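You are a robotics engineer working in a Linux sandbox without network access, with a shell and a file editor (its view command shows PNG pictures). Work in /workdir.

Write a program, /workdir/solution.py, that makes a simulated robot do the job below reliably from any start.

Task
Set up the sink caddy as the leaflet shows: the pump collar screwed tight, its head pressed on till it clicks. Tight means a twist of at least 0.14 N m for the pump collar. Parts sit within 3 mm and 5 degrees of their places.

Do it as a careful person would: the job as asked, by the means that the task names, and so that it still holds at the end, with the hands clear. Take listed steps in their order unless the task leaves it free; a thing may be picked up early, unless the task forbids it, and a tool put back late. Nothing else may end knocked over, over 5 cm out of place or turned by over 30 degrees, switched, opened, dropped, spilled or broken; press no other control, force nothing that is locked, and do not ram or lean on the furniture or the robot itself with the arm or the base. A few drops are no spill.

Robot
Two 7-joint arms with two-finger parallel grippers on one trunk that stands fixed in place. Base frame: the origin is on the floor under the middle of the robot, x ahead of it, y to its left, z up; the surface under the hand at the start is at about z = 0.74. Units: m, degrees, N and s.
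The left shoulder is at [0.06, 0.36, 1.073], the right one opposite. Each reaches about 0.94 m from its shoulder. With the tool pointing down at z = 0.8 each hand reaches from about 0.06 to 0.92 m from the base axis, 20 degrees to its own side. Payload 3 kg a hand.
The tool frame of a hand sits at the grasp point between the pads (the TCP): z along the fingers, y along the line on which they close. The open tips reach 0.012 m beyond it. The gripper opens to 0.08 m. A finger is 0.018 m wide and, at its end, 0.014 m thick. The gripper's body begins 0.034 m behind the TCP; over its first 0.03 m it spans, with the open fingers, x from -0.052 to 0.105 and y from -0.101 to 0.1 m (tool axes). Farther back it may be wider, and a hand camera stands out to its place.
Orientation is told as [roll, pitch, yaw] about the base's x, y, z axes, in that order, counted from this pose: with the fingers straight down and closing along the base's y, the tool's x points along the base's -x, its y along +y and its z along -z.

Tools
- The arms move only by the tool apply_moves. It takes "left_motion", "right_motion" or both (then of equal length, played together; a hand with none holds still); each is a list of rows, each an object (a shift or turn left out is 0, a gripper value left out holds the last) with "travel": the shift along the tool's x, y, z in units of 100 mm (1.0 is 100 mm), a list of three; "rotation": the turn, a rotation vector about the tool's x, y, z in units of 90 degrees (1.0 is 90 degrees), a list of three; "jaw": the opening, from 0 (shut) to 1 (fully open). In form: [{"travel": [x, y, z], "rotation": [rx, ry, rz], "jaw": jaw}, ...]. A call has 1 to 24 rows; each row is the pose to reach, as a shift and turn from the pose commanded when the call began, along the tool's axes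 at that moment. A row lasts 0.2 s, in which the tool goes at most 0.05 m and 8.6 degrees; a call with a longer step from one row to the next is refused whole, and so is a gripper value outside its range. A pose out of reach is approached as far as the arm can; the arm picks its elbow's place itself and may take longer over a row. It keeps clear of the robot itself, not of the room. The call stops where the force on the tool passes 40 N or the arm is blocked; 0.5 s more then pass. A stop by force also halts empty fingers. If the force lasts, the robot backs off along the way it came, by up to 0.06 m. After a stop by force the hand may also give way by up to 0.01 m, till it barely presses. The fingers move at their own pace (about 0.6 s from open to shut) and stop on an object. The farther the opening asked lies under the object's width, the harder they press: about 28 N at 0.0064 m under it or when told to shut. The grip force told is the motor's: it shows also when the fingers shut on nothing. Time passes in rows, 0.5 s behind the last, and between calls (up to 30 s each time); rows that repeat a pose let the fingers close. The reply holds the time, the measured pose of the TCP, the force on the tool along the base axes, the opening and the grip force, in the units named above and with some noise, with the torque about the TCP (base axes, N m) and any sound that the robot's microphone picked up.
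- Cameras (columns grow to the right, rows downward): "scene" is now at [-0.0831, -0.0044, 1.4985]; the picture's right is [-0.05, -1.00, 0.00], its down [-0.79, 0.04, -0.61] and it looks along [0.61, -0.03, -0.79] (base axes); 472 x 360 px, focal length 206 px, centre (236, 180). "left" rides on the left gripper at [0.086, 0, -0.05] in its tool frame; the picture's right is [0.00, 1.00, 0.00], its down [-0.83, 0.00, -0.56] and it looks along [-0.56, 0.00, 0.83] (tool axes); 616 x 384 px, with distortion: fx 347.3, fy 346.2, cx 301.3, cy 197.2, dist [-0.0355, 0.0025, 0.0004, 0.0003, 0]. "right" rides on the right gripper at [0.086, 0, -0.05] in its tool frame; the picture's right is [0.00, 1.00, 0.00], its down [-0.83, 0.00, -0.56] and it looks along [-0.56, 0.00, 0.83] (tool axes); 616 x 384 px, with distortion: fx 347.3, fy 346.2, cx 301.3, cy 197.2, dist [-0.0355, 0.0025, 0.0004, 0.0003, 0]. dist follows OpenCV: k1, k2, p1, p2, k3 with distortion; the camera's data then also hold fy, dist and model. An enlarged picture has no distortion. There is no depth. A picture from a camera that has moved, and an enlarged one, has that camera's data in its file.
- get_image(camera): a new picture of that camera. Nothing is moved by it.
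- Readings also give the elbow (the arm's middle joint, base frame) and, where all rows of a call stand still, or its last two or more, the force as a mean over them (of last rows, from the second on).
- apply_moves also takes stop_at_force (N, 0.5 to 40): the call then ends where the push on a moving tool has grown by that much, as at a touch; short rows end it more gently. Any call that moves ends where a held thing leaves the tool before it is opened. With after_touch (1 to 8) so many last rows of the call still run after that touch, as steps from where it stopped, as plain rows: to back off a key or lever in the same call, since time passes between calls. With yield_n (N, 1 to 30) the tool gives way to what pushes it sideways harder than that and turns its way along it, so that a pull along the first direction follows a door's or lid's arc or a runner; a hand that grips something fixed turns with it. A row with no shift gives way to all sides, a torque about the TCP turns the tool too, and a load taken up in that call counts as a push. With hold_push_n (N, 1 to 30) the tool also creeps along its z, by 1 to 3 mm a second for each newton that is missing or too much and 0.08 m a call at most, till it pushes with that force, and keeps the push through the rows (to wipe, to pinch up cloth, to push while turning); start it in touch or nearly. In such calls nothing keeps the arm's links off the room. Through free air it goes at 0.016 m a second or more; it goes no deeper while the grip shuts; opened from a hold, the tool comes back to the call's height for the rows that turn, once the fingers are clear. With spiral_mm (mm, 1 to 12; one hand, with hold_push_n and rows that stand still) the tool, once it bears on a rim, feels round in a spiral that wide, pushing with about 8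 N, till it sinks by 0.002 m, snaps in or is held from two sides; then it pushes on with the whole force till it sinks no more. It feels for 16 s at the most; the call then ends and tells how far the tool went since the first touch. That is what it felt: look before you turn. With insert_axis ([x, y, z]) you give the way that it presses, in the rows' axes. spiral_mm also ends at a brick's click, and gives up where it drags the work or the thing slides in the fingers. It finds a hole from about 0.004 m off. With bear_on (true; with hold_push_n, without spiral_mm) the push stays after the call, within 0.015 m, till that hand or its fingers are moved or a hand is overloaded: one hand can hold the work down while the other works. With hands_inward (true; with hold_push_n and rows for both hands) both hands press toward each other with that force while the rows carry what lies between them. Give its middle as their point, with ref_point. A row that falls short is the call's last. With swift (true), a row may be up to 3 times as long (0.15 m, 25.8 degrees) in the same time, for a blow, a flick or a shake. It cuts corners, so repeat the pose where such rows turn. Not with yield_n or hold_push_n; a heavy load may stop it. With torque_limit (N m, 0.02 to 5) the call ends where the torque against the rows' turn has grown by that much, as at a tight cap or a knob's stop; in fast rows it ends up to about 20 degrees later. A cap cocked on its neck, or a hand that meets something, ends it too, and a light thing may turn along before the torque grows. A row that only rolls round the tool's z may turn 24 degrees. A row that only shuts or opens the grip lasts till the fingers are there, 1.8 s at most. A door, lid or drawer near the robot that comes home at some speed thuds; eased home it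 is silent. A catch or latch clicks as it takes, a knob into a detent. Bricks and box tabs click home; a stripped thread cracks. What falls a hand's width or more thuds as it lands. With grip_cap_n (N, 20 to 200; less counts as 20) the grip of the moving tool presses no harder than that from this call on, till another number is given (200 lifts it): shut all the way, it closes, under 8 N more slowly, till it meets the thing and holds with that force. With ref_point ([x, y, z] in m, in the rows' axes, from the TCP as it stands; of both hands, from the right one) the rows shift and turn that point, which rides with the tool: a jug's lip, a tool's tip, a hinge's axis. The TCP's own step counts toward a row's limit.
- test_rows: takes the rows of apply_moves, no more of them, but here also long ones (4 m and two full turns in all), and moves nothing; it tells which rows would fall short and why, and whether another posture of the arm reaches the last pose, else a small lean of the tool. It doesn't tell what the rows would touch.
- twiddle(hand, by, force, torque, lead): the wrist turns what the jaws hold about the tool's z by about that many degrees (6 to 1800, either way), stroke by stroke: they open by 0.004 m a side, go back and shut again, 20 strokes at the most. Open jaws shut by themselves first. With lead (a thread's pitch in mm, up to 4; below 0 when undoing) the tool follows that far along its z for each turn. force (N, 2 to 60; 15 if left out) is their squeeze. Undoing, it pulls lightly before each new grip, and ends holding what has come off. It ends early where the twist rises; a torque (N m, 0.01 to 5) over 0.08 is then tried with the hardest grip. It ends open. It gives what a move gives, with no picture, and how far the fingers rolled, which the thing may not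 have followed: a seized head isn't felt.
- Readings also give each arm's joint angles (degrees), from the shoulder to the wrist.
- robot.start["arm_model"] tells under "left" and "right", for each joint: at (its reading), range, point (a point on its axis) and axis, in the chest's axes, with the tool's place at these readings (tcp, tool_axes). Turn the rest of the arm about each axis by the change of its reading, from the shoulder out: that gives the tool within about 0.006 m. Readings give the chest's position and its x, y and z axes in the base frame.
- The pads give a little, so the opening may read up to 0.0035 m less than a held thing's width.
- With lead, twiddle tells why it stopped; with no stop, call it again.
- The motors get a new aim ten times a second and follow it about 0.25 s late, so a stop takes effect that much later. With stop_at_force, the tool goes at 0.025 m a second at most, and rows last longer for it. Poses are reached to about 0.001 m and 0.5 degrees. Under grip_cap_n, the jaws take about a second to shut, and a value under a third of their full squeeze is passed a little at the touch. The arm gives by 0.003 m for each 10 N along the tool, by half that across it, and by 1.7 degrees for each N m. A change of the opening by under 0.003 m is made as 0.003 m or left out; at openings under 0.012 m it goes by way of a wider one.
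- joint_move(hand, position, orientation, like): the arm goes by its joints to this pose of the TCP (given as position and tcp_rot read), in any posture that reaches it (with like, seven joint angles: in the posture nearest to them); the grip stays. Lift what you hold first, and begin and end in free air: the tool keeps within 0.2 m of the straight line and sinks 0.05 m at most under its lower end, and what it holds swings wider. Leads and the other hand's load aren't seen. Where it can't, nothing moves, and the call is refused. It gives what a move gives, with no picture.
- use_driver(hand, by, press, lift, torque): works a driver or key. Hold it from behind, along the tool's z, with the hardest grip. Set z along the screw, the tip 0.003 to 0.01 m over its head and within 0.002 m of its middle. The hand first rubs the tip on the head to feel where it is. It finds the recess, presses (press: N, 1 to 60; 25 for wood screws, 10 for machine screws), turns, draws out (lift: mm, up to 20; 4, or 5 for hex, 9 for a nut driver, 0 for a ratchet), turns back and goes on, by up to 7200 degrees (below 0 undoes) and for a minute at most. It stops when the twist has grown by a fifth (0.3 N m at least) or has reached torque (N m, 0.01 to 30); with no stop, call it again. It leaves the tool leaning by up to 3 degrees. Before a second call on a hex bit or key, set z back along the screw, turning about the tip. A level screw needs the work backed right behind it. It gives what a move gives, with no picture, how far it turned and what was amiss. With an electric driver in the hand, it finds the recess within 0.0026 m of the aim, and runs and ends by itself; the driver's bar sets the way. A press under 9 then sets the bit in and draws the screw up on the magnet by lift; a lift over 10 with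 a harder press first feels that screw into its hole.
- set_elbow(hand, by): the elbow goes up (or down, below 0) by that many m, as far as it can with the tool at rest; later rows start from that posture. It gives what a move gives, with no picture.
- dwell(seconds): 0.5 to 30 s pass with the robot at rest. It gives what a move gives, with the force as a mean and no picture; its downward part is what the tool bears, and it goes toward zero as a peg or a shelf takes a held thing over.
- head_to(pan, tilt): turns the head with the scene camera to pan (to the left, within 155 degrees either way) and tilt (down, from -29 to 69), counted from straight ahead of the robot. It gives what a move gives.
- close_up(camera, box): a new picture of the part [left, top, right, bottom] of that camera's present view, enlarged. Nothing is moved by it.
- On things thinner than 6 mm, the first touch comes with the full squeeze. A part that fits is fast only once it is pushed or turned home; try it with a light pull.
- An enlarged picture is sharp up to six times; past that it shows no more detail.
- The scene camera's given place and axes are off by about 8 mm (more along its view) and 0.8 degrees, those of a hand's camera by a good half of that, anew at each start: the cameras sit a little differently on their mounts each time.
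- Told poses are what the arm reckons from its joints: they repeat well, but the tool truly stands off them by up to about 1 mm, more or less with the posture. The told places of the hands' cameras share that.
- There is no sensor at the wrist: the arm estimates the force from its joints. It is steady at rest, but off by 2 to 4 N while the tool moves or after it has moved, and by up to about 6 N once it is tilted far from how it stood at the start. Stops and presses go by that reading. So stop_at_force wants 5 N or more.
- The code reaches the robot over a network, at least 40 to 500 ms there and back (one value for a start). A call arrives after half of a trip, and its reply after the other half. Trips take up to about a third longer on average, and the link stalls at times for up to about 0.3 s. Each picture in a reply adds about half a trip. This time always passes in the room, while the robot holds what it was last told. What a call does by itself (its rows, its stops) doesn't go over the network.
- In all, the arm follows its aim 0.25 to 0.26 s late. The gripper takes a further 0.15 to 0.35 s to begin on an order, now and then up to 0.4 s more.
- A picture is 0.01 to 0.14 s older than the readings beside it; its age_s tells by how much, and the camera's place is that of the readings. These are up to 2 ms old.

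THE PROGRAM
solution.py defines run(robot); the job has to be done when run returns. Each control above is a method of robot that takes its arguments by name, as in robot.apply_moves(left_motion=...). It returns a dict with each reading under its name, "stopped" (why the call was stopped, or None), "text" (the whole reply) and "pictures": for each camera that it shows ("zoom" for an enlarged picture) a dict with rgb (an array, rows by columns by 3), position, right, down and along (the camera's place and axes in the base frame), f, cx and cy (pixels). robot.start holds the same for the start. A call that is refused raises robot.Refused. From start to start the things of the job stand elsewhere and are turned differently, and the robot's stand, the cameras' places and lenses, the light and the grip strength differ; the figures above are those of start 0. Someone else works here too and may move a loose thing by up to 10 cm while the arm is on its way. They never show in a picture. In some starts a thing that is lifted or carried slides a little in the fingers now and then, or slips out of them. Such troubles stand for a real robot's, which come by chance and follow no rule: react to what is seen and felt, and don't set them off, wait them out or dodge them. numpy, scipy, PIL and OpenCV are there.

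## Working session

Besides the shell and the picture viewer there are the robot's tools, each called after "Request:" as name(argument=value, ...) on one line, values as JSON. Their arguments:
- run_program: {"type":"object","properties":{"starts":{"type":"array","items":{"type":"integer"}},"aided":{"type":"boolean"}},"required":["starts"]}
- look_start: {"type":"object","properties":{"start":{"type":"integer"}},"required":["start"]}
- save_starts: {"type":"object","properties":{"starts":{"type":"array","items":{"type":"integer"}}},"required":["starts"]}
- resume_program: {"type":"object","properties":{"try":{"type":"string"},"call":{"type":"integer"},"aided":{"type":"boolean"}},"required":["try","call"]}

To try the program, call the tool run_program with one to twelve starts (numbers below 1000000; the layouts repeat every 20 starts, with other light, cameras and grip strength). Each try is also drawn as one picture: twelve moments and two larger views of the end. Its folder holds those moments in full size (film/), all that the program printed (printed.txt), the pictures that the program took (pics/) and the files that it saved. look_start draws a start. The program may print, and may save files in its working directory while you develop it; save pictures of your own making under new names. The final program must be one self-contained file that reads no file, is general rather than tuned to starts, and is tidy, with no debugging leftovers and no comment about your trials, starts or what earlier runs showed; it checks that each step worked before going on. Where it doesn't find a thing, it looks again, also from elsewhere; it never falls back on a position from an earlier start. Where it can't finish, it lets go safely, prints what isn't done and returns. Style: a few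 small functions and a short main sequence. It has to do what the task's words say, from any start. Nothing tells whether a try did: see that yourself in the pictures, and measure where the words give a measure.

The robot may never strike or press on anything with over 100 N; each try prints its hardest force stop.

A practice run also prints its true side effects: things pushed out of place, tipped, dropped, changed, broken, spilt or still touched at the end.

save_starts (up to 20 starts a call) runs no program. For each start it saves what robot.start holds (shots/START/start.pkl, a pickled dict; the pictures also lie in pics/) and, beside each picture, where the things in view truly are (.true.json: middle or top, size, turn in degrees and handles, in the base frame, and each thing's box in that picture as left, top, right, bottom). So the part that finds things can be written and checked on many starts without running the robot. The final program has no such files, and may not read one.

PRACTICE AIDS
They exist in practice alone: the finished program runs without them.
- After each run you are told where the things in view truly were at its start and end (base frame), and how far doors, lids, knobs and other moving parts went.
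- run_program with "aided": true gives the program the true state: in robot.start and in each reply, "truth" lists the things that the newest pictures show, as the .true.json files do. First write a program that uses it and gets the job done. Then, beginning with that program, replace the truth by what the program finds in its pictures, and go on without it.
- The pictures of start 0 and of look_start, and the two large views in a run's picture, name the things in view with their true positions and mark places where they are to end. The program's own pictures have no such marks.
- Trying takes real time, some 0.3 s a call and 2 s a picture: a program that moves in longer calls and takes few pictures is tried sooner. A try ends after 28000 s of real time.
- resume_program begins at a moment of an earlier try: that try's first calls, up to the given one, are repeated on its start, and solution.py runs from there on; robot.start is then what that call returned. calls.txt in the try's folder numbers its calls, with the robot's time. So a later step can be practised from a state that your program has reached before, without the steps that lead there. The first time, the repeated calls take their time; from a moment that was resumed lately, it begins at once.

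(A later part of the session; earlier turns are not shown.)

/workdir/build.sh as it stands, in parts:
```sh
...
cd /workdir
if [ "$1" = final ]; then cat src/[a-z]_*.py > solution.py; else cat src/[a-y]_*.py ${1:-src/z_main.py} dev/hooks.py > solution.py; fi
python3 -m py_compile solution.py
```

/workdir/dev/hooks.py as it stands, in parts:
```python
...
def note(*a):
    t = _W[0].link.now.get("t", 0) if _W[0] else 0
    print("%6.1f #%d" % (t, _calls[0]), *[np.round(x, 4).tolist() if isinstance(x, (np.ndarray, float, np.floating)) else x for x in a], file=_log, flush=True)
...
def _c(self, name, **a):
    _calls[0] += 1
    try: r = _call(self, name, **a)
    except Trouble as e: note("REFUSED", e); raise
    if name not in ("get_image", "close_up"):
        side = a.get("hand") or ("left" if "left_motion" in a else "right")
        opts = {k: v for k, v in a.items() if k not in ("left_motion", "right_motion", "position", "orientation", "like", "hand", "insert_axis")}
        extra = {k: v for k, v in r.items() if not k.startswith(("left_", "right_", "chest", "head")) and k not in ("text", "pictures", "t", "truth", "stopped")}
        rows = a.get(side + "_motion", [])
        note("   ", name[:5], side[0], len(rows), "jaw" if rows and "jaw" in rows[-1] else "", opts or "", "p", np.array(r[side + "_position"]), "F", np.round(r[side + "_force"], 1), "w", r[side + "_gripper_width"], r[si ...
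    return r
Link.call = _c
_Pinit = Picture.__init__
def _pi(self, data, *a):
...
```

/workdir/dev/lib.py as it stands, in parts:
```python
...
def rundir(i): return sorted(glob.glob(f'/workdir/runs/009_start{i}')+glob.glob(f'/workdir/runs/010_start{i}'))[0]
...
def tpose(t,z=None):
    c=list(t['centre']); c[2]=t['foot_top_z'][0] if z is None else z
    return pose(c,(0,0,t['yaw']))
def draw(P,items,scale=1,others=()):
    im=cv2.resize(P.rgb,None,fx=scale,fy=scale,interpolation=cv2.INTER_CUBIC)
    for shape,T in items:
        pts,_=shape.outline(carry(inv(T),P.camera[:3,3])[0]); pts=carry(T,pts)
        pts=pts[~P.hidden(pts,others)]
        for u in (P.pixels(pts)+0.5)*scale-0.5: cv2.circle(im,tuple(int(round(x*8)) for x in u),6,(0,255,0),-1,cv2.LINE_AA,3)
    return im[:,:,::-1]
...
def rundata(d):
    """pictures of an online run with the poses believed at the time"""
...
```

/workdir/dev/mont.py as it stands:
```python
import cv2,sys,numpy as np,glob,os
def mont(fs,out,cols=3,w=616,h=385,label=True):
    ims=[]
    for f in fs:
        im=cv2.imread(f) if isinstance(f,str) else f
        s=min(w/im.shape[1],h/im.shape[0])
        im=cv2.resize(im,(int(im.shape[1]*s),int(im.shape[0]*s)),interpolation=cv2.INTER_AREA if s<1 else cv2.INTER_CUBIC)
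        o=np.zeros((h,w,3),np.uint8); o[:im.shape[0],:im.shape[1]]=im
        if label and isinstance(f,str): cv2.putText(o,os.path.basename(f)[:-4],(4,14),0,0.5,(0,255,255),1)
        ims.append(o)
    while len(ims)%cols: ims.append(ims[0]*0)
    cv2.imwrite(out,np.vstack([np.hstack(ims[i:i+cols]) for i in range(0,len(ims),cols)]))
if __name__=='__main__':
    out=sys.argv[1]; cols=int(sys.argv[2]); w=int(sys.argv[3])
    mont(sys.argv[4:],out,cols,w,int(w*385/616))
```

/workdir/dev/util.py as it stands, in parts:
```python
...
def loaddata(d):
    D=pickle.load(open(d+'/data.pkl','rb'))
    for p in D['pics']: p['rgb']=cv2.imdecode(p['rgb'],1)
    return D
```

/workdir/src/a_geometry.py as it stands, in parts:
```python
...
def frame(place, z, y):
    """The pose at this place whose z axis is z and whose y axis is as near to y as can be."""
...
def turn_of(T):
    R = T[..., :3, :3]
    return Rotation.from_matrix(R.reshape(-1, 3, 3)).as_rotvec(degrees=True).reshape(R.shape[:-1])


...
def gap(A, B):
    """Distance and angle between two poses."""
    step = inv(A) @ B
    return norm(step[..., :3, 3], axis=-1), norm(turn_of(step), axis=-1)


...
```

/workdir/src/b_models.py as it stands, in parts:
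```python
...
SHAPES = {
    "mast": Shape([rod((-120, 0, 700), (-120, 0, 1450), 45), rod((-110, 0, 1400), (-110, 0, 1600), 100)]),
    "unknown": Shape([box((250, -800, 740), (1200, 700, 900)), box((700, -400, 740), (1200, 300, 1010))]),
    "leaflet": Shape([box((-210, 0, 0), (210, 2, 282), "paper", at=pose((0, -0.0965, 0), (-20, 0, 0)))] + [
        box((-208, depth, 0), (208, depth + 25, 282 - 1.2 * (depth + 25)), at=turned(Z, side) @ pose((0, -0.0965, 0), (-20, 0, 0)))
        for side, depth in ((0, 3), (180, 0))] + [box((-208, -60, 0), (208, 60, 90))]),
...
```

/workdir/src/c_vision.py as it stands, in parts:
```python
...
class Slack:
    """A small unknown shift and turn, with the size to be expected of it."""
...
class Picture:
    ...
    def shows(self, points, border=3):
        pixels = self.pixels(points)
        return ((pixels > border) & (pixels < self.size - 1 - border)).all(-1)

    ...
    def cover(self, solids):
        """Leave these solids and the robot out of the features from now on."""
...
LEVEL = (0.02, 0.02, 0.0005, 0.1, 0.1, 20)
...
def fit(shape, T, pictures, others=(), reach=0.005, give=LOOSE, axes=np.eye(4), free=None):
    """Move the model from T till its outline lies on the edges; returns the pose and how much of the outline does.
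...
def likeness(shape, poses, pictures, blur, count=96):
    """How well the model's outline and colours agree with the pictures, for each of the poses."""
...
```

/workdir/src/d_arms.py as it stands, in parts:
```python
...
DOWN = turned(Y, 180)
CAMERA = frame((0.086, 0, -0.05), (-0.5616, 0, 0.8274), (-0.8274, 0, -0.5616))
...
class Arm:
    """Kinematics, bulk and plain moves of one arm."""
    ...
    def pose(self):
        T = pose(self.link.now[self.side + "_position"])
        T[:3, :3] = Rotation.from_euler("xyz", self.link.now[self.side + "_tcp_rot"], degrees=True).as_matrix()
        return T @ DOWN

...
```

```bash
cd /workdir/dev && export OPENBLAS_NUM_THREADS=1 && cat > t17.py <<'E'
from lib import *
Ps,D,M=rundata('011_start12')
print({k:v for k,v in Ps[3].data.items() if k in('position','along','down','right','f','cx')})
last={}
for P in Ps:
    if not P.zoom and P.no>14:
        c=inv(P.tool)@P.told; same=P.cam in last and gap(last[P.cam],P.tool)[0]<0.002; last[P.cam]=P.tool
        print(P.no,P.cam,(c[:3,3]*1000).round(2),turn_of(inv(CAMERA)@c).round(2),P.tool[:3,3],P.load[0] if P.load else '','SAME' if same else '')
for i in range(5):
    s=pickle.load(open(f'/workdir/shots/{i}/start.pkl','rb'))
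    for side in('left','right'):
        T=pose(s[side+'_position']); T[:3,:3]=Rotation.from_euler('xyz',s[side+'_tcp_rot'],degrees=True).as_matrix(); p=s['pictures'][side]
        c=inv(T@DOWN)@frame(p['position'],p['along'],p['down']); print(i,side,(c[:3,3]*1000).round(2),turn_of(inv(CAMERA)@c).round(2))
E
python3 t17.py; head -60 ../runs/011_start12/log.txt | cut -c1-120 | grep joint | head
```

```text
{'position': array([ 0.4309, -0.301 ,  1.038 ]), 'right': array([-0.4694,  0.883 , -0.0003]), 'down': array([0.7546, 0.4013, 0.5191]), 'along': array([ 0.4585,  0.2435, -0.8547]), 'f': 347.3, 'cx': 301.3}
15 left [ 86.59  -0.38 -51.5 ] [-0.05  0.   -0.01] [0.7243 0.2451 0.8797]  
17 left [ 85.95   0.98 -51.15] [ 0.03 -0.04  0.1 ] [ 0.5781 -0.142   0.8686] bottle 
19 right [ 86.81  -0.04 -50.62] [-0.1   0.1  -0.01] [ 0.4493 -0.2705  0.8846]  
21 left [ 85.81   0.66 -51.34] [-0.04 -0.03  0.09] [ 0.58   -0.1413  0.8486] bottle 
23 right [ 86.53   0.29 -50.74] [-0.1   0.07  0.05] [ 0.4491 -0.2704  0.885 ]  SAME
25 right [ 86.53   0.14 -50.74] [-0.1   0.07  0.05] [ 0.4491 -0.2705  0.885 ]  SAME
27 left [ 86.05   0.25 -51.38] [-0.01 -0.03  0.08] [ 0.579  -0.1406  0.8937]  
29 right [ 86.72   0.12 -50.71] [-0.1   0.07  0.03] [ 0.4492 -0.2705  0.8848]  SAME
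31 left [ 85.94   0.54 -51.35] [-0.01 -0.08 -0.02] [0.5278 0.046  0.8549]  
33 left [ 86.97   0.64 -50.9 ] [-0.11 -0.01  0.01] [ 0.5276 -0.2177  0.8329] grid 
35 right [ 86.59  -0.31 -51.16] [-0.1   0.11  0.01] [ 0.5291 -0.3715  0.9143]  
37 left [ 86.89   0.1  -51.41] [-0.1  -0.01  0.  ] [ 0.5289 -0.2189  0.8127] grid 
39 right [ 86.48   0.06 -51.18] [-0.11  0.05  0.06] [ 0.5289 -0.3715  0.9145]  SAME
41 right [ 86.59  -0.   -51.13] [-0.11 -0.02 -0.01] [ 0.5289 -0.3716  0.9144]  SAME
43 left [ 86.89   0.39 -51.55] [-0.02  0.03  0.07] [ 0.5273 -0.218   0.8558]  
45 right [ 86.71  -0.12 -51.06] [-0.11  0.06  0.04] [ 0.529  -0.3716  0.9143]  SAME
47 left [ 86.03   0.79 -51.25] [-0.05 -0.02 -0.02] [0.556  0.2453 0.8946]  
49 left [ 85.83   0.47 -51.05] [-0.05 -0.09  0.01] [ 0.5709 -0.222   0.8915] scourer 
50 right [ 86.81   0.11 -50.62] [-0.07  0.06 -0.03] [ 0.4424 -0.3512  0.9008]  
52 left [ 85.84   0.26 -51.15] [-0.06 -0.11  0.02] [ 0.5682 -0.2209  0.8728] scourer 
53 right [ 86.85   0.32 -50.91] [-0.06  0.03  0.01] [ 0.4425 -0.351   0.9009]  SAME
55 right [ 86.85   0.18 -50.91] [-0.07  0.03  0.01] [ 0.4426 -0.351   0.9009]  SAME
57 left [ 85.73   0.42 -50.9 ] [ 0.03 -0.06 -0.02] [ 0.568 -0.222  0.902]  
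59 right [ 86.94   0.25 -50.82] [-0.07  0.02  0.  ] [ 0.4425 -0.351   0.9008]  SAME
61 right [ 86.72   0.06 -51.2 ] [-0.04 -0.03  0.14] [0.4512 0.0687 0.8442]  
63 right [ 87.18   0.   -51.25] [-0.04 -0.03  0.02] [ 0.565  -0.3008  0.8333] cup 
65 left [ 86.92   0.13 -50.93] [-0.1  -0.02  0.04] [ 0.605  -0.1513  0.9124]  
67 right [ 87.07   0.58 -51.6 ] [ 0.   -0.06  0.07] [ 0.5637 -0.3037  0.8167] cup 
69 left [ 86.62  -0.25 -51.09] [-0.01  0.1   0.06] [ 0.6048 -0.1512  0.9126]  SAME
71 left [ 86.7   -0.13 -51.21] [-0.01  0.02  0.01] [ 0.6048 -0.1512  0.9125]  SAME
73 left [ 86.82  -0.12 -51.11] [-0.    0.09  0.07] [ 0.6049 -0.1512  0.9124]  SAME
75 right [ 86.57   0.31 -50.77] [-0.04 -0.03  0.06] [ 0.5621 -0.3068  0.8686]  
77 left [ 85.86   0.59 -51.17] [ 0.02 -0.04  0.09] [0.5264 0.3923 0.8692]  
79 left [ 86.26   0.69 -51.38] [-0.03 -0.04 -0.02] [ 0.5623 -0.3014  0.8812] brush 
80 right [ 85.52   0.39 -51.04] [ 0.06 -0.08 -0.06] [ 0.6001 -0.4397  0.9708]  
82 left [ 86.15   0.18 -51.1 ] [ 0.02 -0.1  -0.11] [ 0.5649 -0.3014  0.8638] brush 
83 right [ 86.28   0.17 -51.05] [-0.03 -0.01  0.01] [ 0.5998 -0.4392  0.9711]  SAME
85 right [ 86.04   0.21 -51.03] [-0.03 -0.01  0.01] [ 0.5999 -0.4393  0.971 ]  SAME
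87 left [ 86.15   0.46 -51.67] [0.   0.01 0.01] [ 0.555  -0.278   0.8874]  
89 right [ 86.04   0.21 -51.03] [-0.03 -0.01  0.01] [ 0.5998 -0.4394  0.9709]  SAME
91 left [ 86.64  -0.05 -51.44] [-0.11  0.05  0.01] [0.6551 0.2512 0.9564]  
92 left [ 86.13   0.06 -51.45] [-0.07 -0.05 -0.  ] [ 0.6333 -0.2265  0.9347] rail 
93 right [ 86.67   0.16 -51.01] [-0.14  0.   -0.04] [ 0.4865 -0.3739  0.9197]  
95 left [ 86.56   0.32 -51.36] [-0.04 -0.02  0.03] [ 0.6338 -0.2261  0.9161] rail 
96 right [ 86.59   0.19 -51.23] [-0.04  0.07  0.04] [ 0.4864 -0.3738  0.9198]  SAME
98 right [ 86.7    0.09 -51.28] [-0.04  0.08  0.02] [ 0.4865 -0.3739  0.9197]  SAME
100 left [ 86.52   0.31 -51.14] [-0.01  0.    0.04] [ 0.6385 -0.2149  0.9707]  
101 right [ 86.68   0.21 -51.14] [-0.04 -0.01 -0.03] [ 0.4865 -0.3739  0.9197]  SAME
0 left [ 86.5   0.1 -51. ] [ 0.   -0.01 -0.01]
0 right [ 85.9   -0.29 -50.7 ] [-0.    0.04 -0.  ]
1 left [ 85.7   0.6 -51.2] [-0.03  0.04  0.05]
1 right [ 86.61  -0.5  -51.05] [0.06 0.06 0.13]
2 left [ 86.4   0.6 -51. ] [-0.09  0.1   0.01]
2 right [ 85.9  -0.8 -51. ] [-0.15  0.09 -0.03]
3 left [ 85.8   0.5 -50.9] [-0.03 -0.05  0.14]
3 right [ 86.7   -0.25 -51.  ] [-0.08 -0.04  0.14]
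4 left [ 86.9   0.1 -51.2] [ 0.03  0.01 -0.07]
4 right [ 85.7   -0.15 -51.  ] [ 0.03 -0.07 -0.  ]
   2.3 #1     joint r 0   p [0.5983, -0.2205, 1.1337] F [-0.1, -1.8, -0.5] w 0.0799 0.0  
   5.5 #3     joint l 0   p [0.599, 0.2504, 1.1324] F [1.4, 0.1, -0.3] w 0.0799 0.0  
   9.8 #5     joint l 0   p [0.2997, 0.3804, 1.1802] F [1.2, -1.2, 0.8] w 0.0799 0.0  
  12.6 #6     joint r 0   p [0.6389, -0.2539, 1.2145] F [0.7, 0.0, -2.7] w 0.0799 0.1  
  15.4 #7     joint r 0   p [0.4868, -0.0956, 1.1282] F [0.6, 0.2, -1.4] w 0.0799 0.0  
  21.8 #9     joint r 0   p [0.5042, -0.2612, 0.9826] F [0.6, -1.1, -0.4] w 0.0799 0.1  
  26.8 #11     joint r 0   p [0.5384, -0.3461, 0.9788] F [0.0, 0.1, -0.2] w 0.0799 0.0  
  33.5 #13     joint r 0   p [0.5437, -0.1988, 1.0273] F [-1.4, 0.8, -3.7] w 0.0799 0.2  
  36.2 #15     joint r 0   p [0.4599, -0.4415, 1.1131] F [-0.6, -0.3, -3.2] w 0.0799 0.1  
  38.4 #16     joint r 0   p [0.2998, -0.5, 1.1501] F [1.0, -0.5, -2.0] w 0.0799 0.0  
```

```bash
cd /workdir/dev && export OPENBLAS_NUM_THREADS=1 && cat > t18.py <<'E'
from lib import *
d=sys.argv[1]
for mode in ('told','tool'):
    Ps,D,M=rundata(d)
    W=[P for P in Ps if not P.zoom and P.shows(D['poses']['caddy'][:3,3][None]+0.03*Z,-100)[0]]
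    for P in W:
        P.diff=(inv(P.told)@P.tool@pose((0.0003,0,-0.001))@CAMERA)
        if mode=='tool': P.told=P.told@P.diff
        P.screens+=[(SHAPES[n],P.poses[n]) for n in P.done]+[(SHAPES[l[0]],T@l[1]) for T,w,l in P.tools if l]
        P.drift=Slack(0.0015,0.0015,0.0015,0.1,0.1,0.1)
    T=D['poses']['caddy']
    for r in (0.006,0.003):
        T,s=fit(SHAPES['caddy'],T,W,reach=r,give=LEVEL,free=list(M.values())+[P.drift for P in W])
    print(mode,s,T[:3,3],turn_of(T),[M[k].offset*[1000,1000,1000,1,1,1] for k in M])
    O=np.array([P.drift.offset*[1000,1000,1000,1,1,1] for P in W]); print('rms',O.std(0))
    if mode=='told':
        for P,o in zip(W,O): print(P.no,P.cam,o.round(2),(P.diff[:3,3]*1000).round(2),turn_of(P.diff).round(2))
E
python3 t18.py 011_start12
```

```text
told 0.7420445533065272 [ 0.5818 -0.2232  0.7391] [ -0.0184   0.0908 -95.0352] [array([-2.2259,  0.3832, 10.4908, -0.1623,  0.629 , -0.5174]), array([-0.6091,  0.1817,  6.4276,  0.0768, -0.5605,  0.0177])]
rms [0.6401 0.4352 0.3567 0.012  0.0203 0.0149]
0 right [ 1.6   0.7  -0.77 -0.02  0.07 -0.01] [ 0.3   0.4  -0.43] [-0.02  0.04 -0.03]
1 left [-0.38 -0.13 -0.34  0.01 -0.02  0.  ] [ 0.42 -0.1   0.45] [ 0.04  0.01 -0.04]
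2 right [-0.18  0.16 -0.06 -0.01 -0.    0.01] [-0.62  0.77 -0.29] [ 0.12 -0.02 -0.2 ]
3 right [ 1.54  0.85 -0.08 -0.03  0.02  0.02] [ 0.73 -0.23 -0.02] [0.01 0.01 0.  ]
4 right [-0.77 -0.59 -0.27  0.02 -0.02  0.01] [0.41 0.   0.09] [ 0.04 -0.05  0.08]
5 right [-1.49  0.32 -0.45 -0.01 -0.05 -0.  ] [-0.65  0.37 -0.06] [ 0.07  0.04 -0.18]
6 left [-0.75 -0.24 -0.16  0.01 -0.03  0.01] [-1.19  0.23 -0.03] [ 0.11  0.12 -0.06]
7 left [ 1.06  1.09  0.13 -0.04  0.02  0.02] [0.69 1.08 0.25] [ 0.09 -0.08  0.17]
8 left [ 1.49  0.31  0.21 -0.    0.04  0.05] [0.4  0.32 0.51] [ 0.02 -0.08 -0.08]
9 right [-1.23 -0.53 -0.56  0.03 -0.04 -0.01] [-0.42 -0.29 -0.04] [ 0.04  0.07 -0.25]
10 right [ 1.87  0.09 -0.69 -0.01  0.07  0.01] [0.7  0.22 0.25] [0.14 0.04 0.02]
13 left [-0.32 -0.59 -0.51  0.02 -0.01  0.03] [-0.5  -0.26  0.25] [ 0.02  0.06 -0.01]
14 left [ 0.71  0.04  0.21  0.01 -0.    0.02] [0.14 0.45 0.39] [ 0.04  0.03 -0.09]
15 left [ 0.17  0.28 -0.28 -0.01  0.01  0.01] [ 0.38 -0.04  0.57] [ 0.05 -0.    0.01]
17 left [-0.46 -0.46 -0.4   0.01 -0.01 -0.02] [-0.98 -0.37 -0.07] [-0.03  0.04 -0.1 ]
19 right [-0.37  0.08  0.11  0.01 -0.    0.02] [ 0.04  0.63 -0.02] [ 0.1  -0.1   0.01]
21 left [-0.4  -0.52 -0.22  0.02 -0.   -0.01] [-0.67 -0.6   0.01] [ 0.04  0.03 -0.09]
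23 right [-0.36  0.11  0.17  0.01 -0.    0.02] [-0.29  0.33 -0.09] [ 0.1  -0.07 -0.05]
25 right [-0.36  0.06  0.22  0.01 -0.    0.03] [-0.14  0.33 -0.09] [ 0.1  -0.07 -0.05]
27 left [-0.3  -0.73 -0.55  0.   -0.01 -0.01] [-0.26 -0.42  0.17] [ 0.01  0.03 -0.08]
29 right [-0.39  0.08  0.22  0.   -0.01  0.02] [-0.12  0.51 -0.  ] [ 0.1  -0.07 -0.03]
33 left [-0.23  0.49  0.35 -0.01 -0.01 -0.  ] [-0.64  0.61  0.29] [ 0.11  0.01 -0.01]
35 right [ 0.43 -0.52  0.6   0.01  0.01 -0.  ] [0.31 0.15 0.29] [ 0.1  -0.11 -0.01]
37 left [-0.11  0.36  0.31  0.   -0.01  0.  ] [-0.1   0.26  0.67] [ 0.1   0.01 -0.  ]
39 right [ 0.46 -0.4   0.5   0.01  0.01 -0.  ] [-0.06  0.05  0.25] [ 0.11 -0.05 -0.06]
41 right [ 0.5  -0.53  0.59  0.01  0.01  0.  ] [0.   0.17 0.28] [0.11 0.02 0.01]
43 left [-0.2   0.48  0.71 -0.02 -0.02  0.01] [-0.39  0.18  0.79] [ 0.02 -0.03 -0.07]
45 right [ 0.45 -0.46  0.46  0.01  0.02  0.01] [0.12 0.31 0.28] [ 0.11 -0.06 -0.04]
49 left [-0.46 -0.79 -0.39  0.01 -0.01 -0.02] [-0.47 -0.41 -0.22] [ 0.05  0.09 -0.01]
50 right [-0.12  0.13  0.05 -0.01 -0.01 -0.  ] [-0.11  0.63 -0.02] [ 0.07 -0.06  0.03]
52 left [-0.4  -0.87 -0.47  0.03 -0.01 -0.02] [-0.26 -0.47 -0.14] [ 0.06  0.11 -0.02]
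53 right [-0.18  0.13  0.1  -0.01 -0.02 -0.01] [-0.32  0.51  0.23] [ 0.06 -0.03 -0.01]
55 right [ 0.02  0.25  0.03 -0.01 -0.01 -0.  ] [-0.18  0.51  0.23] [ 0.07 -0.03 -0.01]
57 left [-0.49 -0.71 -0.6   0.   -0.01 -0.02] [-0.42 -0.42 -0.41] [-0.03  0.06  0.02]
59 right [ 0.03  0.28  0.09 -0.01 -0.01 -0.  ] [-0.25  0.63  0.21] [ 0.07 -0.02 -0.  ]
63 right [-0.22  0.26  0.46 -0.   -0.    0.  ] [-0.    0.58  0.7 ] [ 0.04  0.03 -0.02]
65 left [-0.04  0.07  0.09 -0.   -0.   -0.  ] [-0.12  0.55  0.29] [ 0.1   0.02 -0.04]
67 right [-0.3  -0.41 -0.21  0.   -0.01  0.  ] [-0.58  0.3   0.93] [-0.    0.06 -0.07]
69 left [-0.08 -0.06  0.05  0.   -0.    0.  ] [0.25 0.21 0.26] [ 0.01 -0.1  -0.06]
71 left [-0.23 -0.03  0.04  0.   -0.   -0.  ] [0.13 0.22 0.4 ] [ 0.01 -0.02 -0.01]
73 left [-0.29  0.02 -0.12  0.   -0.01 -0.  ] [0.12 0.37 0.38] [ 0.   -0.09 -0.07]
75 right [-0.45  0.32 -0.03 -0.   -0.01 -0.01] [-0.31  0.35 -0.04] [ 0.04  0.03 -0.06]
79 left [-0.12  0.19  0.55 -0.01 -0.   -0.01] [-0.69 -0.24  0.29] [0.03 0.04 0.02]
80 right [-0.4  -0.11  0.06  0.   -0.01 -0.01] [-0.39 -0.66 -0.41] [-0.06  0.08  0.06]
82 left [-0.2   0.11  0.41 -0.01 -0.   -0.01] [-0.18 -0.18  0.  ] [-0.02  0.1   0.11]
83 right [-0.47 -0.1  -0.13  0.   -0.01 -0.01] [-0.17 -0.05  0.03] [ 0.03  0.01 -0.01]
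85 right [-0.4  -0.18 -0.02  0.   -0.01 -0.01] [-0.21 -0.23 -0.12] [ 0.03  0.01 -0.01]
87 left [-0.33  0.07  0.16 -0.   -0.   -0.01] [-0.46 -0.5   0.47] [-0.   -0.01 -0.01]
89 right [-0.33 -0.12  0.06  0.01 -0.01 -0.01] [-0.21 -0.23 -0.12] [ 0.03  0.01 -0.01]
91 left [ 1.08 -0.54 -0.32  0.01  0.05 -0.02] [0.05 0.03 0.55] [ 0.11 -0.05 -0.01]
92 left [ 0.49  0.56  0.54 -0.01  0.01  0.  ] [-0.06 -0.39  0.27] [0.07 0.05 0.  ]
93 right [ 0.24 -0.03 -0.09  0.    0.   -0.02] [-0.16  0.3   0.21] [ 0.14 -0.    0.04]
95 left [ 0.33  0.73  0.68 -0.01  0.01 -0.  ] [-0.32  0.01  0.44] [ 0.04  0.02 -0.03]
96 right [ 0.32  0.06 -0.01  0.    0.01 -0.02] [-0.19  0.11  0.35] [ 0.04 -0.07 -0.04]
98 right [ 0.27  0.04 -0.14 -0.    0.   -0.02] [-0.1   0.17  0.46] [ 0.04 -0.08 -0.02]
100 left [ 0.39  0.89  0.14 -0.02  0.01 -0.01] [-0.31  0.1   0.24] [ 0.01 -0.   -0.04]
101 right [ 0.28  0.05 -0.05 -0.    0.01 -0.02] [-0.21  0.23  0.33] [0.04 0.01 0.03]
tool 0.7391645613252589 [ 0.5817 -0.2231  0.7389] [  0.0003   0.1346 -94.9894] [array([-1.9291,  0.4902, 10.281 , -0.1603,  0.6154, -0.5115]), array([-0.5551, -0.0725,  6.4268, -0.0083, -0.5542,  0.0397])]
rms [0.5456 0.3412 0.3137 0.0093 0.0182 0.02  ]
```

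```bash
cd /workdir/runs/011_start12 && ls pics | tail -12; python3 ../../dev/mont.py ../../dev/m.png 3 616 o095_c* o095_r* o096* o097* o100* o102*; sed -n '/PLAN rail/,$p' log.txt | grep apply | cut -c1-130,200-420
```

```text
277_zoom.json
277_zoom.png
283_right.json
283_right.png
284_zoom.json
284_zoom.png
287_left.json
287_left.png
288_right.json
288_right.png
289_zoom.json
289_zoom.png
 469.9 #225     apply l 1 jaw  p [0.2999, 0.3799, 1.1794] F [0.9, 0.2, 0.8] w 0.0204 0.1  {"left joints allow a turn about the too
 475.8 #228     apply l 3   p [0.6545, 0.239, 0.9136] F [1.3, -1.5, 2.0] w 0.0204 0.0  {"left joints allow a turn about the tool's
 478.0 #229     apply l 1  {'stop_at_force': 8} p [0.6548, 0.2329, 0.8887] F [0.4, -0.6, 1.6] w 0.0204 0.0  {"left joints allow a  hardest at 40 N'}
 479.8 #230     apply l 1 jaw  p [0.6549, 0.233, 0.8888] F [0.5, -0.6, 1.7] w 0.0069 43.2  {"left joints allow a turn about the to}
 481.8 #231     apply l 5   p [0.6549, 0.2332, 0.9631] F [0.8, -0.6, 0.5] w 0.0069 43.1  {"left joints allow a turn about the tool
 493.1 #237     apply l 2   p [0.6338, -0.2261, 0.9161] F [0.6, -0.3, 0.8] w 0.0069 42.7  {"left joints allow a turn about the too
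 497.3 #241     apply l 1   p [0.6327, -0.225, 0.9169] F [1.7, 0.4, 1.9] w 0.0069 43.3  {"left joints allow a turn about the tool'
 499.3 #242     apply l 7  {'stop_at_force': 6} p [0.6328, -0.2256, 0.9103] F [1.3, -0.3, 2.3] w 0.0069 43.0 stopped in row 5 (lefommanded pose now lies on the row's line, as far along as the tool got {"left joints allow a turn about the tool's z of": [170.0, -180.0], 'stops so far': '1, the hardest at 40 N', 'stopped in row 5 (left hand)': "the for
 511.0 #243     apply l 2  {'hold_push_n': 10, 'spiral_mm': 4} p [0.6393, -0.2334, 0.9036] F [1.7, -3.0, 10.0] w 0.0069 43.1  {"leleft tool went since the first touch': [0.0064, -0.0076, -0.0064], 'stops so far': '1, the hardest at 40 N'}
 512.6 #244     apply l 4  {'stop_at_force': 6} p [0.6369, -0.2332, 0.9034] F [1.6, -1.6, 1.5] w 0.0069 42.9 stopped in row 3 (lefommanded pose now lies on the row's line, as far along as the tool got {"left joints allow a turn about the tool's z of": [160.0, -180.0], 'stops so far': '1, the hardest at 40 N', 'stopped in row 3 (left hand)': "the for
 515.5 #247     apply l 1 jaw  p [0.637, -0.2331, 0.9035] F [1.7, -1.1, 1.3] w 0.0209 0.2  {"left joints allow a turn about the to}
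 517.5 #248     apply l 5   p [0.6385, -0.2149, 0.9707] F [1.2, -0.8, 0.6] w 0.0209 0.1  {"left joints allow a turn about the tool
```

View /workdir/dev/m.png

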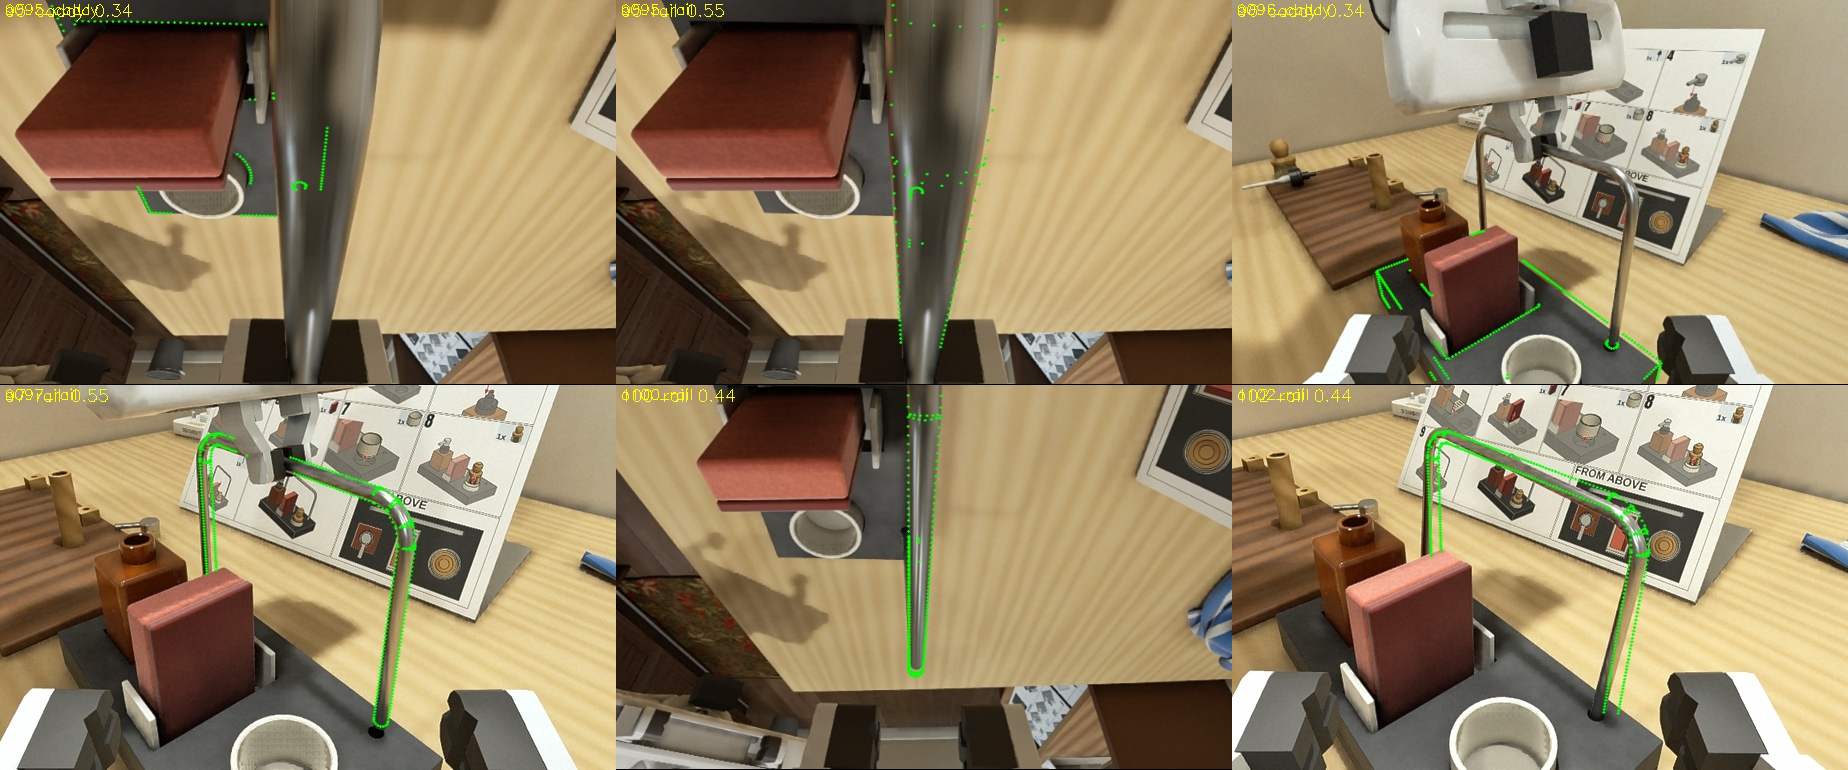

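```bash
cd /workdir && python3 - <<'E'
s=open('dev/hooks.py').read()
s=s.replace('''if not k.startswith(("left_", "right_", "chest", "head")) and''','''if not k.startswith(("left", "right", "chest", "head", "stop")) and''')
s=s.replace('''r["stopped"] or "", extra or "")''','''(r["stopped"] or "").split(":", 1)[-1].split(";")[0][:60], extra or "")''')
s=s.replace('''_Pinit = Picture''','''_move = Arm.move
def _mv(self, goal, *a, **k):
    r = _move(self, goal, *a, **k)
    if not r: note("         off", np.round(1000 * (self.pose[:3, 3] - goal[:3, 3]), 1), np.round(turn_of(self.pose @ inv(goal)), 1))
    return r
Arm.move = _mv
_Pinit = Picture''')
open('dev/hooks.py','w').write(s)
E
for r in 0 2 6; do echo == $r; grep -E "short|rel |PLAN|TROUBLE|find|REFUSED|passed its" runs/011_start$r/log.txt | cut -c1-150; grep -B6 -A12 -m1 -E "TROUBLE" runs/011_start$r/log.txt | cut -c1-130; done
```

```text
== 0
  12.8 #8   find caddy 0.69 [0.5714, -0.2018, 0.757] lean 0
  49.5 #26   find board 0.70 [0.5337, 0.1501, 0.789] lean 0
  49.5 #26   find leaflet 0.41 [1.1004, -0.4641, 0.8773] lean 0
  91.4 #40   find scourer 0.94 [0.5035, 0.2449, 0.7971] lean 1
  91.4 #40   find bottle 0.96 [0.5146, 0.0478, 0.8017] lean 1
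  91.4 #40   find cup 0.84 [0.417, 0.067, 0.7599] lean 2
  91.4 #40   find grid 0.79 [0.3858, 0.2141, 0.7614] lean 1
  91.4 #40   find brush 0.77 [0.6525, 0.26, 0.7785] lean 1
  91.4 #40   find collar 0.64 [0.705, 0.0482, 0.755] lean 85
  91.4 #40   find head 0.67 [0.8996, -0.2323, 0.7576] lean 147
  91.4 #40 PLAN bottle right cost 0.7 w 50 tilt 0/0 final 3s
 148.4 #63 short bottle -0.0008
 151.5 #71 rel bottle [-80.6449, -10.9219, 14.4005] [-0.2365, -0.2168, -89.5274]
 160.0 #74 PLAN grid left cost 0.9 w 3 tilt 0/0 final 0s
 188.6 #98 short grid -0.0019
 192.0 #106 rel grid [-0.0672, -11.5575, 12.2013] [-0.0141, 0.2934, 179.2342]
 201.4 #109 PLAN scourer left cost 0.7 w 30 tilt 0/0 final 0s
 231.0 #131 short scourer 0.0026
 234.2 #139 rel scourer [0.0555, -10.4073, 19.2824] [-0.1473, -0.072, 1.5692]
 243.1 #142 PLAN cup right cost 0.7 w 54 tilt 0/0 final 3s
 274.9 #167 short cup 0.0183
 279.1 #169 short cup -0.0007
 282.3 #177 rel cup [80.4633, -11.0162, 14.3629] [0.0498, -0.0265, -105.129]
 290.7 #180 PLAN brush left cost 1.6 w 30 tilt 30/30 final 1s
 329.2 #205 short brush -0.0011
 332.8 #213 rel brush [80.7301, -10.7884, 19.1669] [-0.5499, 0.6406, -149.9698]
 332.8 #213 TROUBLE no way for the left arm
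 329.2 #205     apply l 7  {'stop_at_force': 6} p [0.5673, -0.2793, 0.8208] F [-0.3, -2.1, 4.8] w 0.0307 28.6  {"left joints allow
 329.2 #205 short brush -0.0011
 331.2 #208     apply l 1 jaw  p [0.5673, -0.2793, 0.8209] F [-0.3, -2.1, 0.7] w 0.0426 0.1  {"left joints allow a turn about the 
 332.8 #209     apply l 5   p [0.5342, -0.291, 0.878] F [0.5, -0.6, 0.0] w 0.0426 0.1  {"left joints allow a turn about the tool's
 332.8 #213   fit brush [88, 90] 0.63 d [-0.2, 0.1, -0.1] [0.6, -0.3, 0.0] at [0.567, -0.28, 0.7973] lean 0.6
 332.8 #213 rel brush [80.7301, -10.7884, 19.1669] [-0.5499, 0.6406, -149.9698]
 332.8 #213 TROUBLE no way for the left arm
Traceback (most recent call last):
  File "solution.py", line 1269, in run
    try: _run(robot)
         ~~~~^^^^^^^
  File "solution.py", line 1211, in run
    park(world, arm)
    ~~~~^^^^^^^^^^^^
  File "solution.py", line 1031, in park
    world.go(arm, pose((0.3, 0.38, 1.18) if arm.side == "left" else (0.3, -0.5, 1.15)) @ DOWN, margin=0)
    ~~~~~~~~^^^^^^^^^^^^^^^^^^^^^^^^^^^^^^^^^^^^^^^^^^^^^^^^^^^^^^^^^^^^^^^^^^^^^^^^^^^^^^^^^^^^^^^^^^^^
  File "solution.py", line 736, in go
    raise Trouble(f"no way for the {arm.side} arm")
== 2
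  13.9 #8   find caddy 0.62 [0.5789, -0.2287, 0.757] lean 0
  52.1 #26   find board 0.67 [0.2998, -0.32, 0.789] lean 0
  52.1 #26   find leaflet 0.54 [0.9276, -0.0685, 0.8773] lean 0
  74.5 #36 TROUBLE no way for the left arm
  62.5 #27     joint r 0   p [0.3958, -0.655, 1.0654] F [1.0, 1.4, -0.2] w 0.08 0.0  
  65.0 #29     joint r 0   p [0.2438, -0.6251, 1.0855] F [1.2, 1.3, -0.6] w 0.08 0.1  
  67.1 #31     joint r 0   p [0.2998, -0.4997, 1.1504] F [0.5, 0.3, -2.1] w 0.08 0.0  
  69.5 #32     joint l 0   p [0.4502, 0.1254, 1.1898] F [0.7, 1.6, -0.8] w 0.08 0.1  
  72.1 #33     joint l 0   p [0.3953, -0.1855, 1.0643] F [-1.4, 2.2, 0.5] w 0.08 0.0  
  74.5 #35     joint l 0   p [0.2442, -0.2054, 1.0861] F [-0.5, 3.3, 0.6] w 0.08 0.1  
  74.5 #36 TROUBLE no way for the left arm
Traceback (most recent call last):
  File "solution.py", line 1269, in run
    try: _run(robot)
         ~~~~^^^^^^^
  File "solution.py", line 1200, in run
    survey(world)
    ~~~~~~^^^^^^^
  File "solution.py", line 1080, in survey
    pictures.append(view(world, arm, board + (x, y, 0.42) + np.outer((0, 0.05, 0.1), -X), board + y * Y, (0, 1, 2)))
                    ~~~~^^^^^^^^^^^^^^^^^^^^^^^^^^^^^^^^^^^^^^^^^^^^^^^^^^^^^^^^^^^^^^^^^^^^^^^^^^^^^^^^^^^^^^^^^^^
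  File "solution.py", line 1014, in view
    world.go(arm, goals, np.repeat(np.broadcast_to(costs, len(eyes)), len(rolls)))
== 6
  13.2 #8   find caddy 0.51 [0.5676, -0.1334, 0.757] lean 0
  50.8 #26   find board 0.70 [0.5323, 0.2513, 0.789] lean 0
  50.8 #26   find leaflet 0.50 [1.2267, -0.4571, 0.8773] lean 0
  96.4 #42   find scourer 0.88 [0.5032, 0.3446, 0.7976] lean 1
  96.4 #42   find bottle 0.87 [0.6175, 0.0845, 0.8017] lean 0
  96.4 #42   find cup 0.80 [0.4004, 0.2019, 0.7591] lean 0
  96.4 #42   find grid 0.63 [0.5133, 0.5132, 0.7624] lean 2
  96.4 #42   find brush 0.65 [0.5618, 0.4399, 0.7914] lean 4
  96.4 #42   find collar 0.43 [0.878, -0.1548, 0.7589] lean 96
  96.4 #42   find head 0.71 [0.6249, 0.1697, 0.7641] lean 4
  96.4 #42 PLAN bottle left cost 0.6 w 50 tilt 0/0 final 3s
 152.6 #63 short bottle 0.0201
 160.1 #65 short bottle 0.0003
 163.3 #73 rel bottle [-80.3248, -12.5017, 14.3866] [-0.8931, -0.7457, -90.2644]
 174.7 #77 PLAN grid left cost 0.7 w 3 tilt 0/0 final 0s
 207.3 #102 short grid -0.0018
 210.5 #110 rel grid [0.6528, -12.0127, 13.0272] [0.3917, -0.6816, -179.8605]
 219.2 #113 PLAN scourer left cost 0.6 w 30 tilt 1/0 final 0s
 228.2 #120     apply l 1 jaw  p [0.5037, 0.344, 0.8257] F [2.1, 0.2, 1.3] w 0.0137 42.1 stopped in row 1 (left hand): the force on the tool passed it
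 249.9 #136 short scourer 0.0022
 253.3 #144 rel scourer [1.8197, -13.3578, 21.2505] [-0.4451, -0.2159, 0.4593]
 258.8 #147 TROUBLE joint_move was refused: it found no way there; nothing moved
 258.8 #147 REFUSED joint_move was refused: it found no way there; nothing moved
 251.7 #139     apply l 1 jaw  p [0.5458, -0.1322, 0.8328] F [0.4, 1.8, 0.3] w 0.0426 0.1  {"left joints allow a turn about the to
 253.3 #140     apply l 5   p [0.5453, -0.1317, 0.9031] F [-0.4, -0.6, 0.2] w 0.0426 0.0  {"left joints allow a turn about the too
 253.3 #144   fit scourer [56, 58] 0.82 d [-1.3, -0.9, 0.0] [-0.2, 0.3, 0.4] at [0.5449, -0.1332, 0.8063] lean 0.5
 253.3 #144 rel scourer [1.8197, -13.3578, 21.2505] [-0.4451, -0.2159, 0.4593]
 256.2 #145     joint l 0   p [0.5049, -0.1317, 1.1037] F [1.5, 1.9, -0.5] w 0.0426 0.0  {'stops so far': '1, the hardest at 40 N'
 258.8 #146     joint l 0   p [0.4834, 0.1819, 1.3094] F [-0.7, 0.5, 1.7] w 0.0426 0.0  {'stops so far': '1, the hardest at 40 N'}
 258.8 #147 TROUBLE joint_move was refused: it found no way there; nothing moved
 258.8 #147 REFUSED joint_move was refused: it found no way there; nothing moved
Traceback (most recent call last):
  File "solution.py", line 629, in call
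    reply = getattr(self.robot, name)(**arguments)
Refused: it found no way there; nothing moved

During handling of the above exception, another exception occurred:
```

```bash
cd /workdir/dev && export OPENBLAS_NUM_THREADS=1 && cat > t19.py <<'E'
from lib import *
ims=[]
for i in (0,2,6,12):
    Ps,D,M=rundata('011_start%d'%i); tr=loaddata(rundir(i))['truth']; T=tpose(tr['caddy leaflet']); print(tr['caddy leaflet'])
    ims.append(draw(Ps[2],[(SHAPES['leaflet'],T)],1.5))
    for P in Ps: P.cover([])
    print(likeness(SHAPES['leaflet'],np.array([T,D['poses']['leaflet']]),[Ps[2]],0.003), [likeness(SHAPES['leaflet'],np.array([T,D['poses']['leaflet']]),[P],0.003) for P in Ps[:2]])
mont(ims,'m.png',2,924,576)
E
python3 t19.py
```

```text
{'name': 'caddy leaflet', 'centre': [0.842, -0.09, 0.873], 'size': [0.42, 0.193, 0.265], 'yaw': -83.0, 'tilt': 0, 'foot_top_z': [0.74, 1.005]}
[0.3303 0.1342] [array([0.3711, 0.    ]), array([0.2079, 0.    ])]
{'name': 'caddy leaflet', 'centre': [0.89, -0.079, 0.873], 'size': [0.42, 0.193, 0.265], 'yaw': -88.0, 'tilt': 0, 'foot_top_z': [0.74, 1.005]}
[0.2246 0.4705] [array([0.2419, 0.    ]), array([0.1595, 0.    ])]
{'name': 'caddy leaflet', 'centre': [0.863, 0.019, 0.873], 'size': [0.42, 0.193, 0.265], 'yaw': -92.0, 'tilt': 0, 'foot_top_z': [0.74, 1.005]}
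[0.3376 0.3878] [array([0.2748, 0.    ]), array([0.3679, 0.    ])]
{'name': 'caddy leaflet', 'centre': [0.892, -0.08, 0.873], 'size': [0.42, 0.193, 0.265], 'yaw': -85.0, 'tilt': 0, 'foot_top_z': [0.74, 1.005]}
[0.2659 0.391 ] [array([0.2959, 0.    ]), array([ 0.1739, -0.0105])]
```

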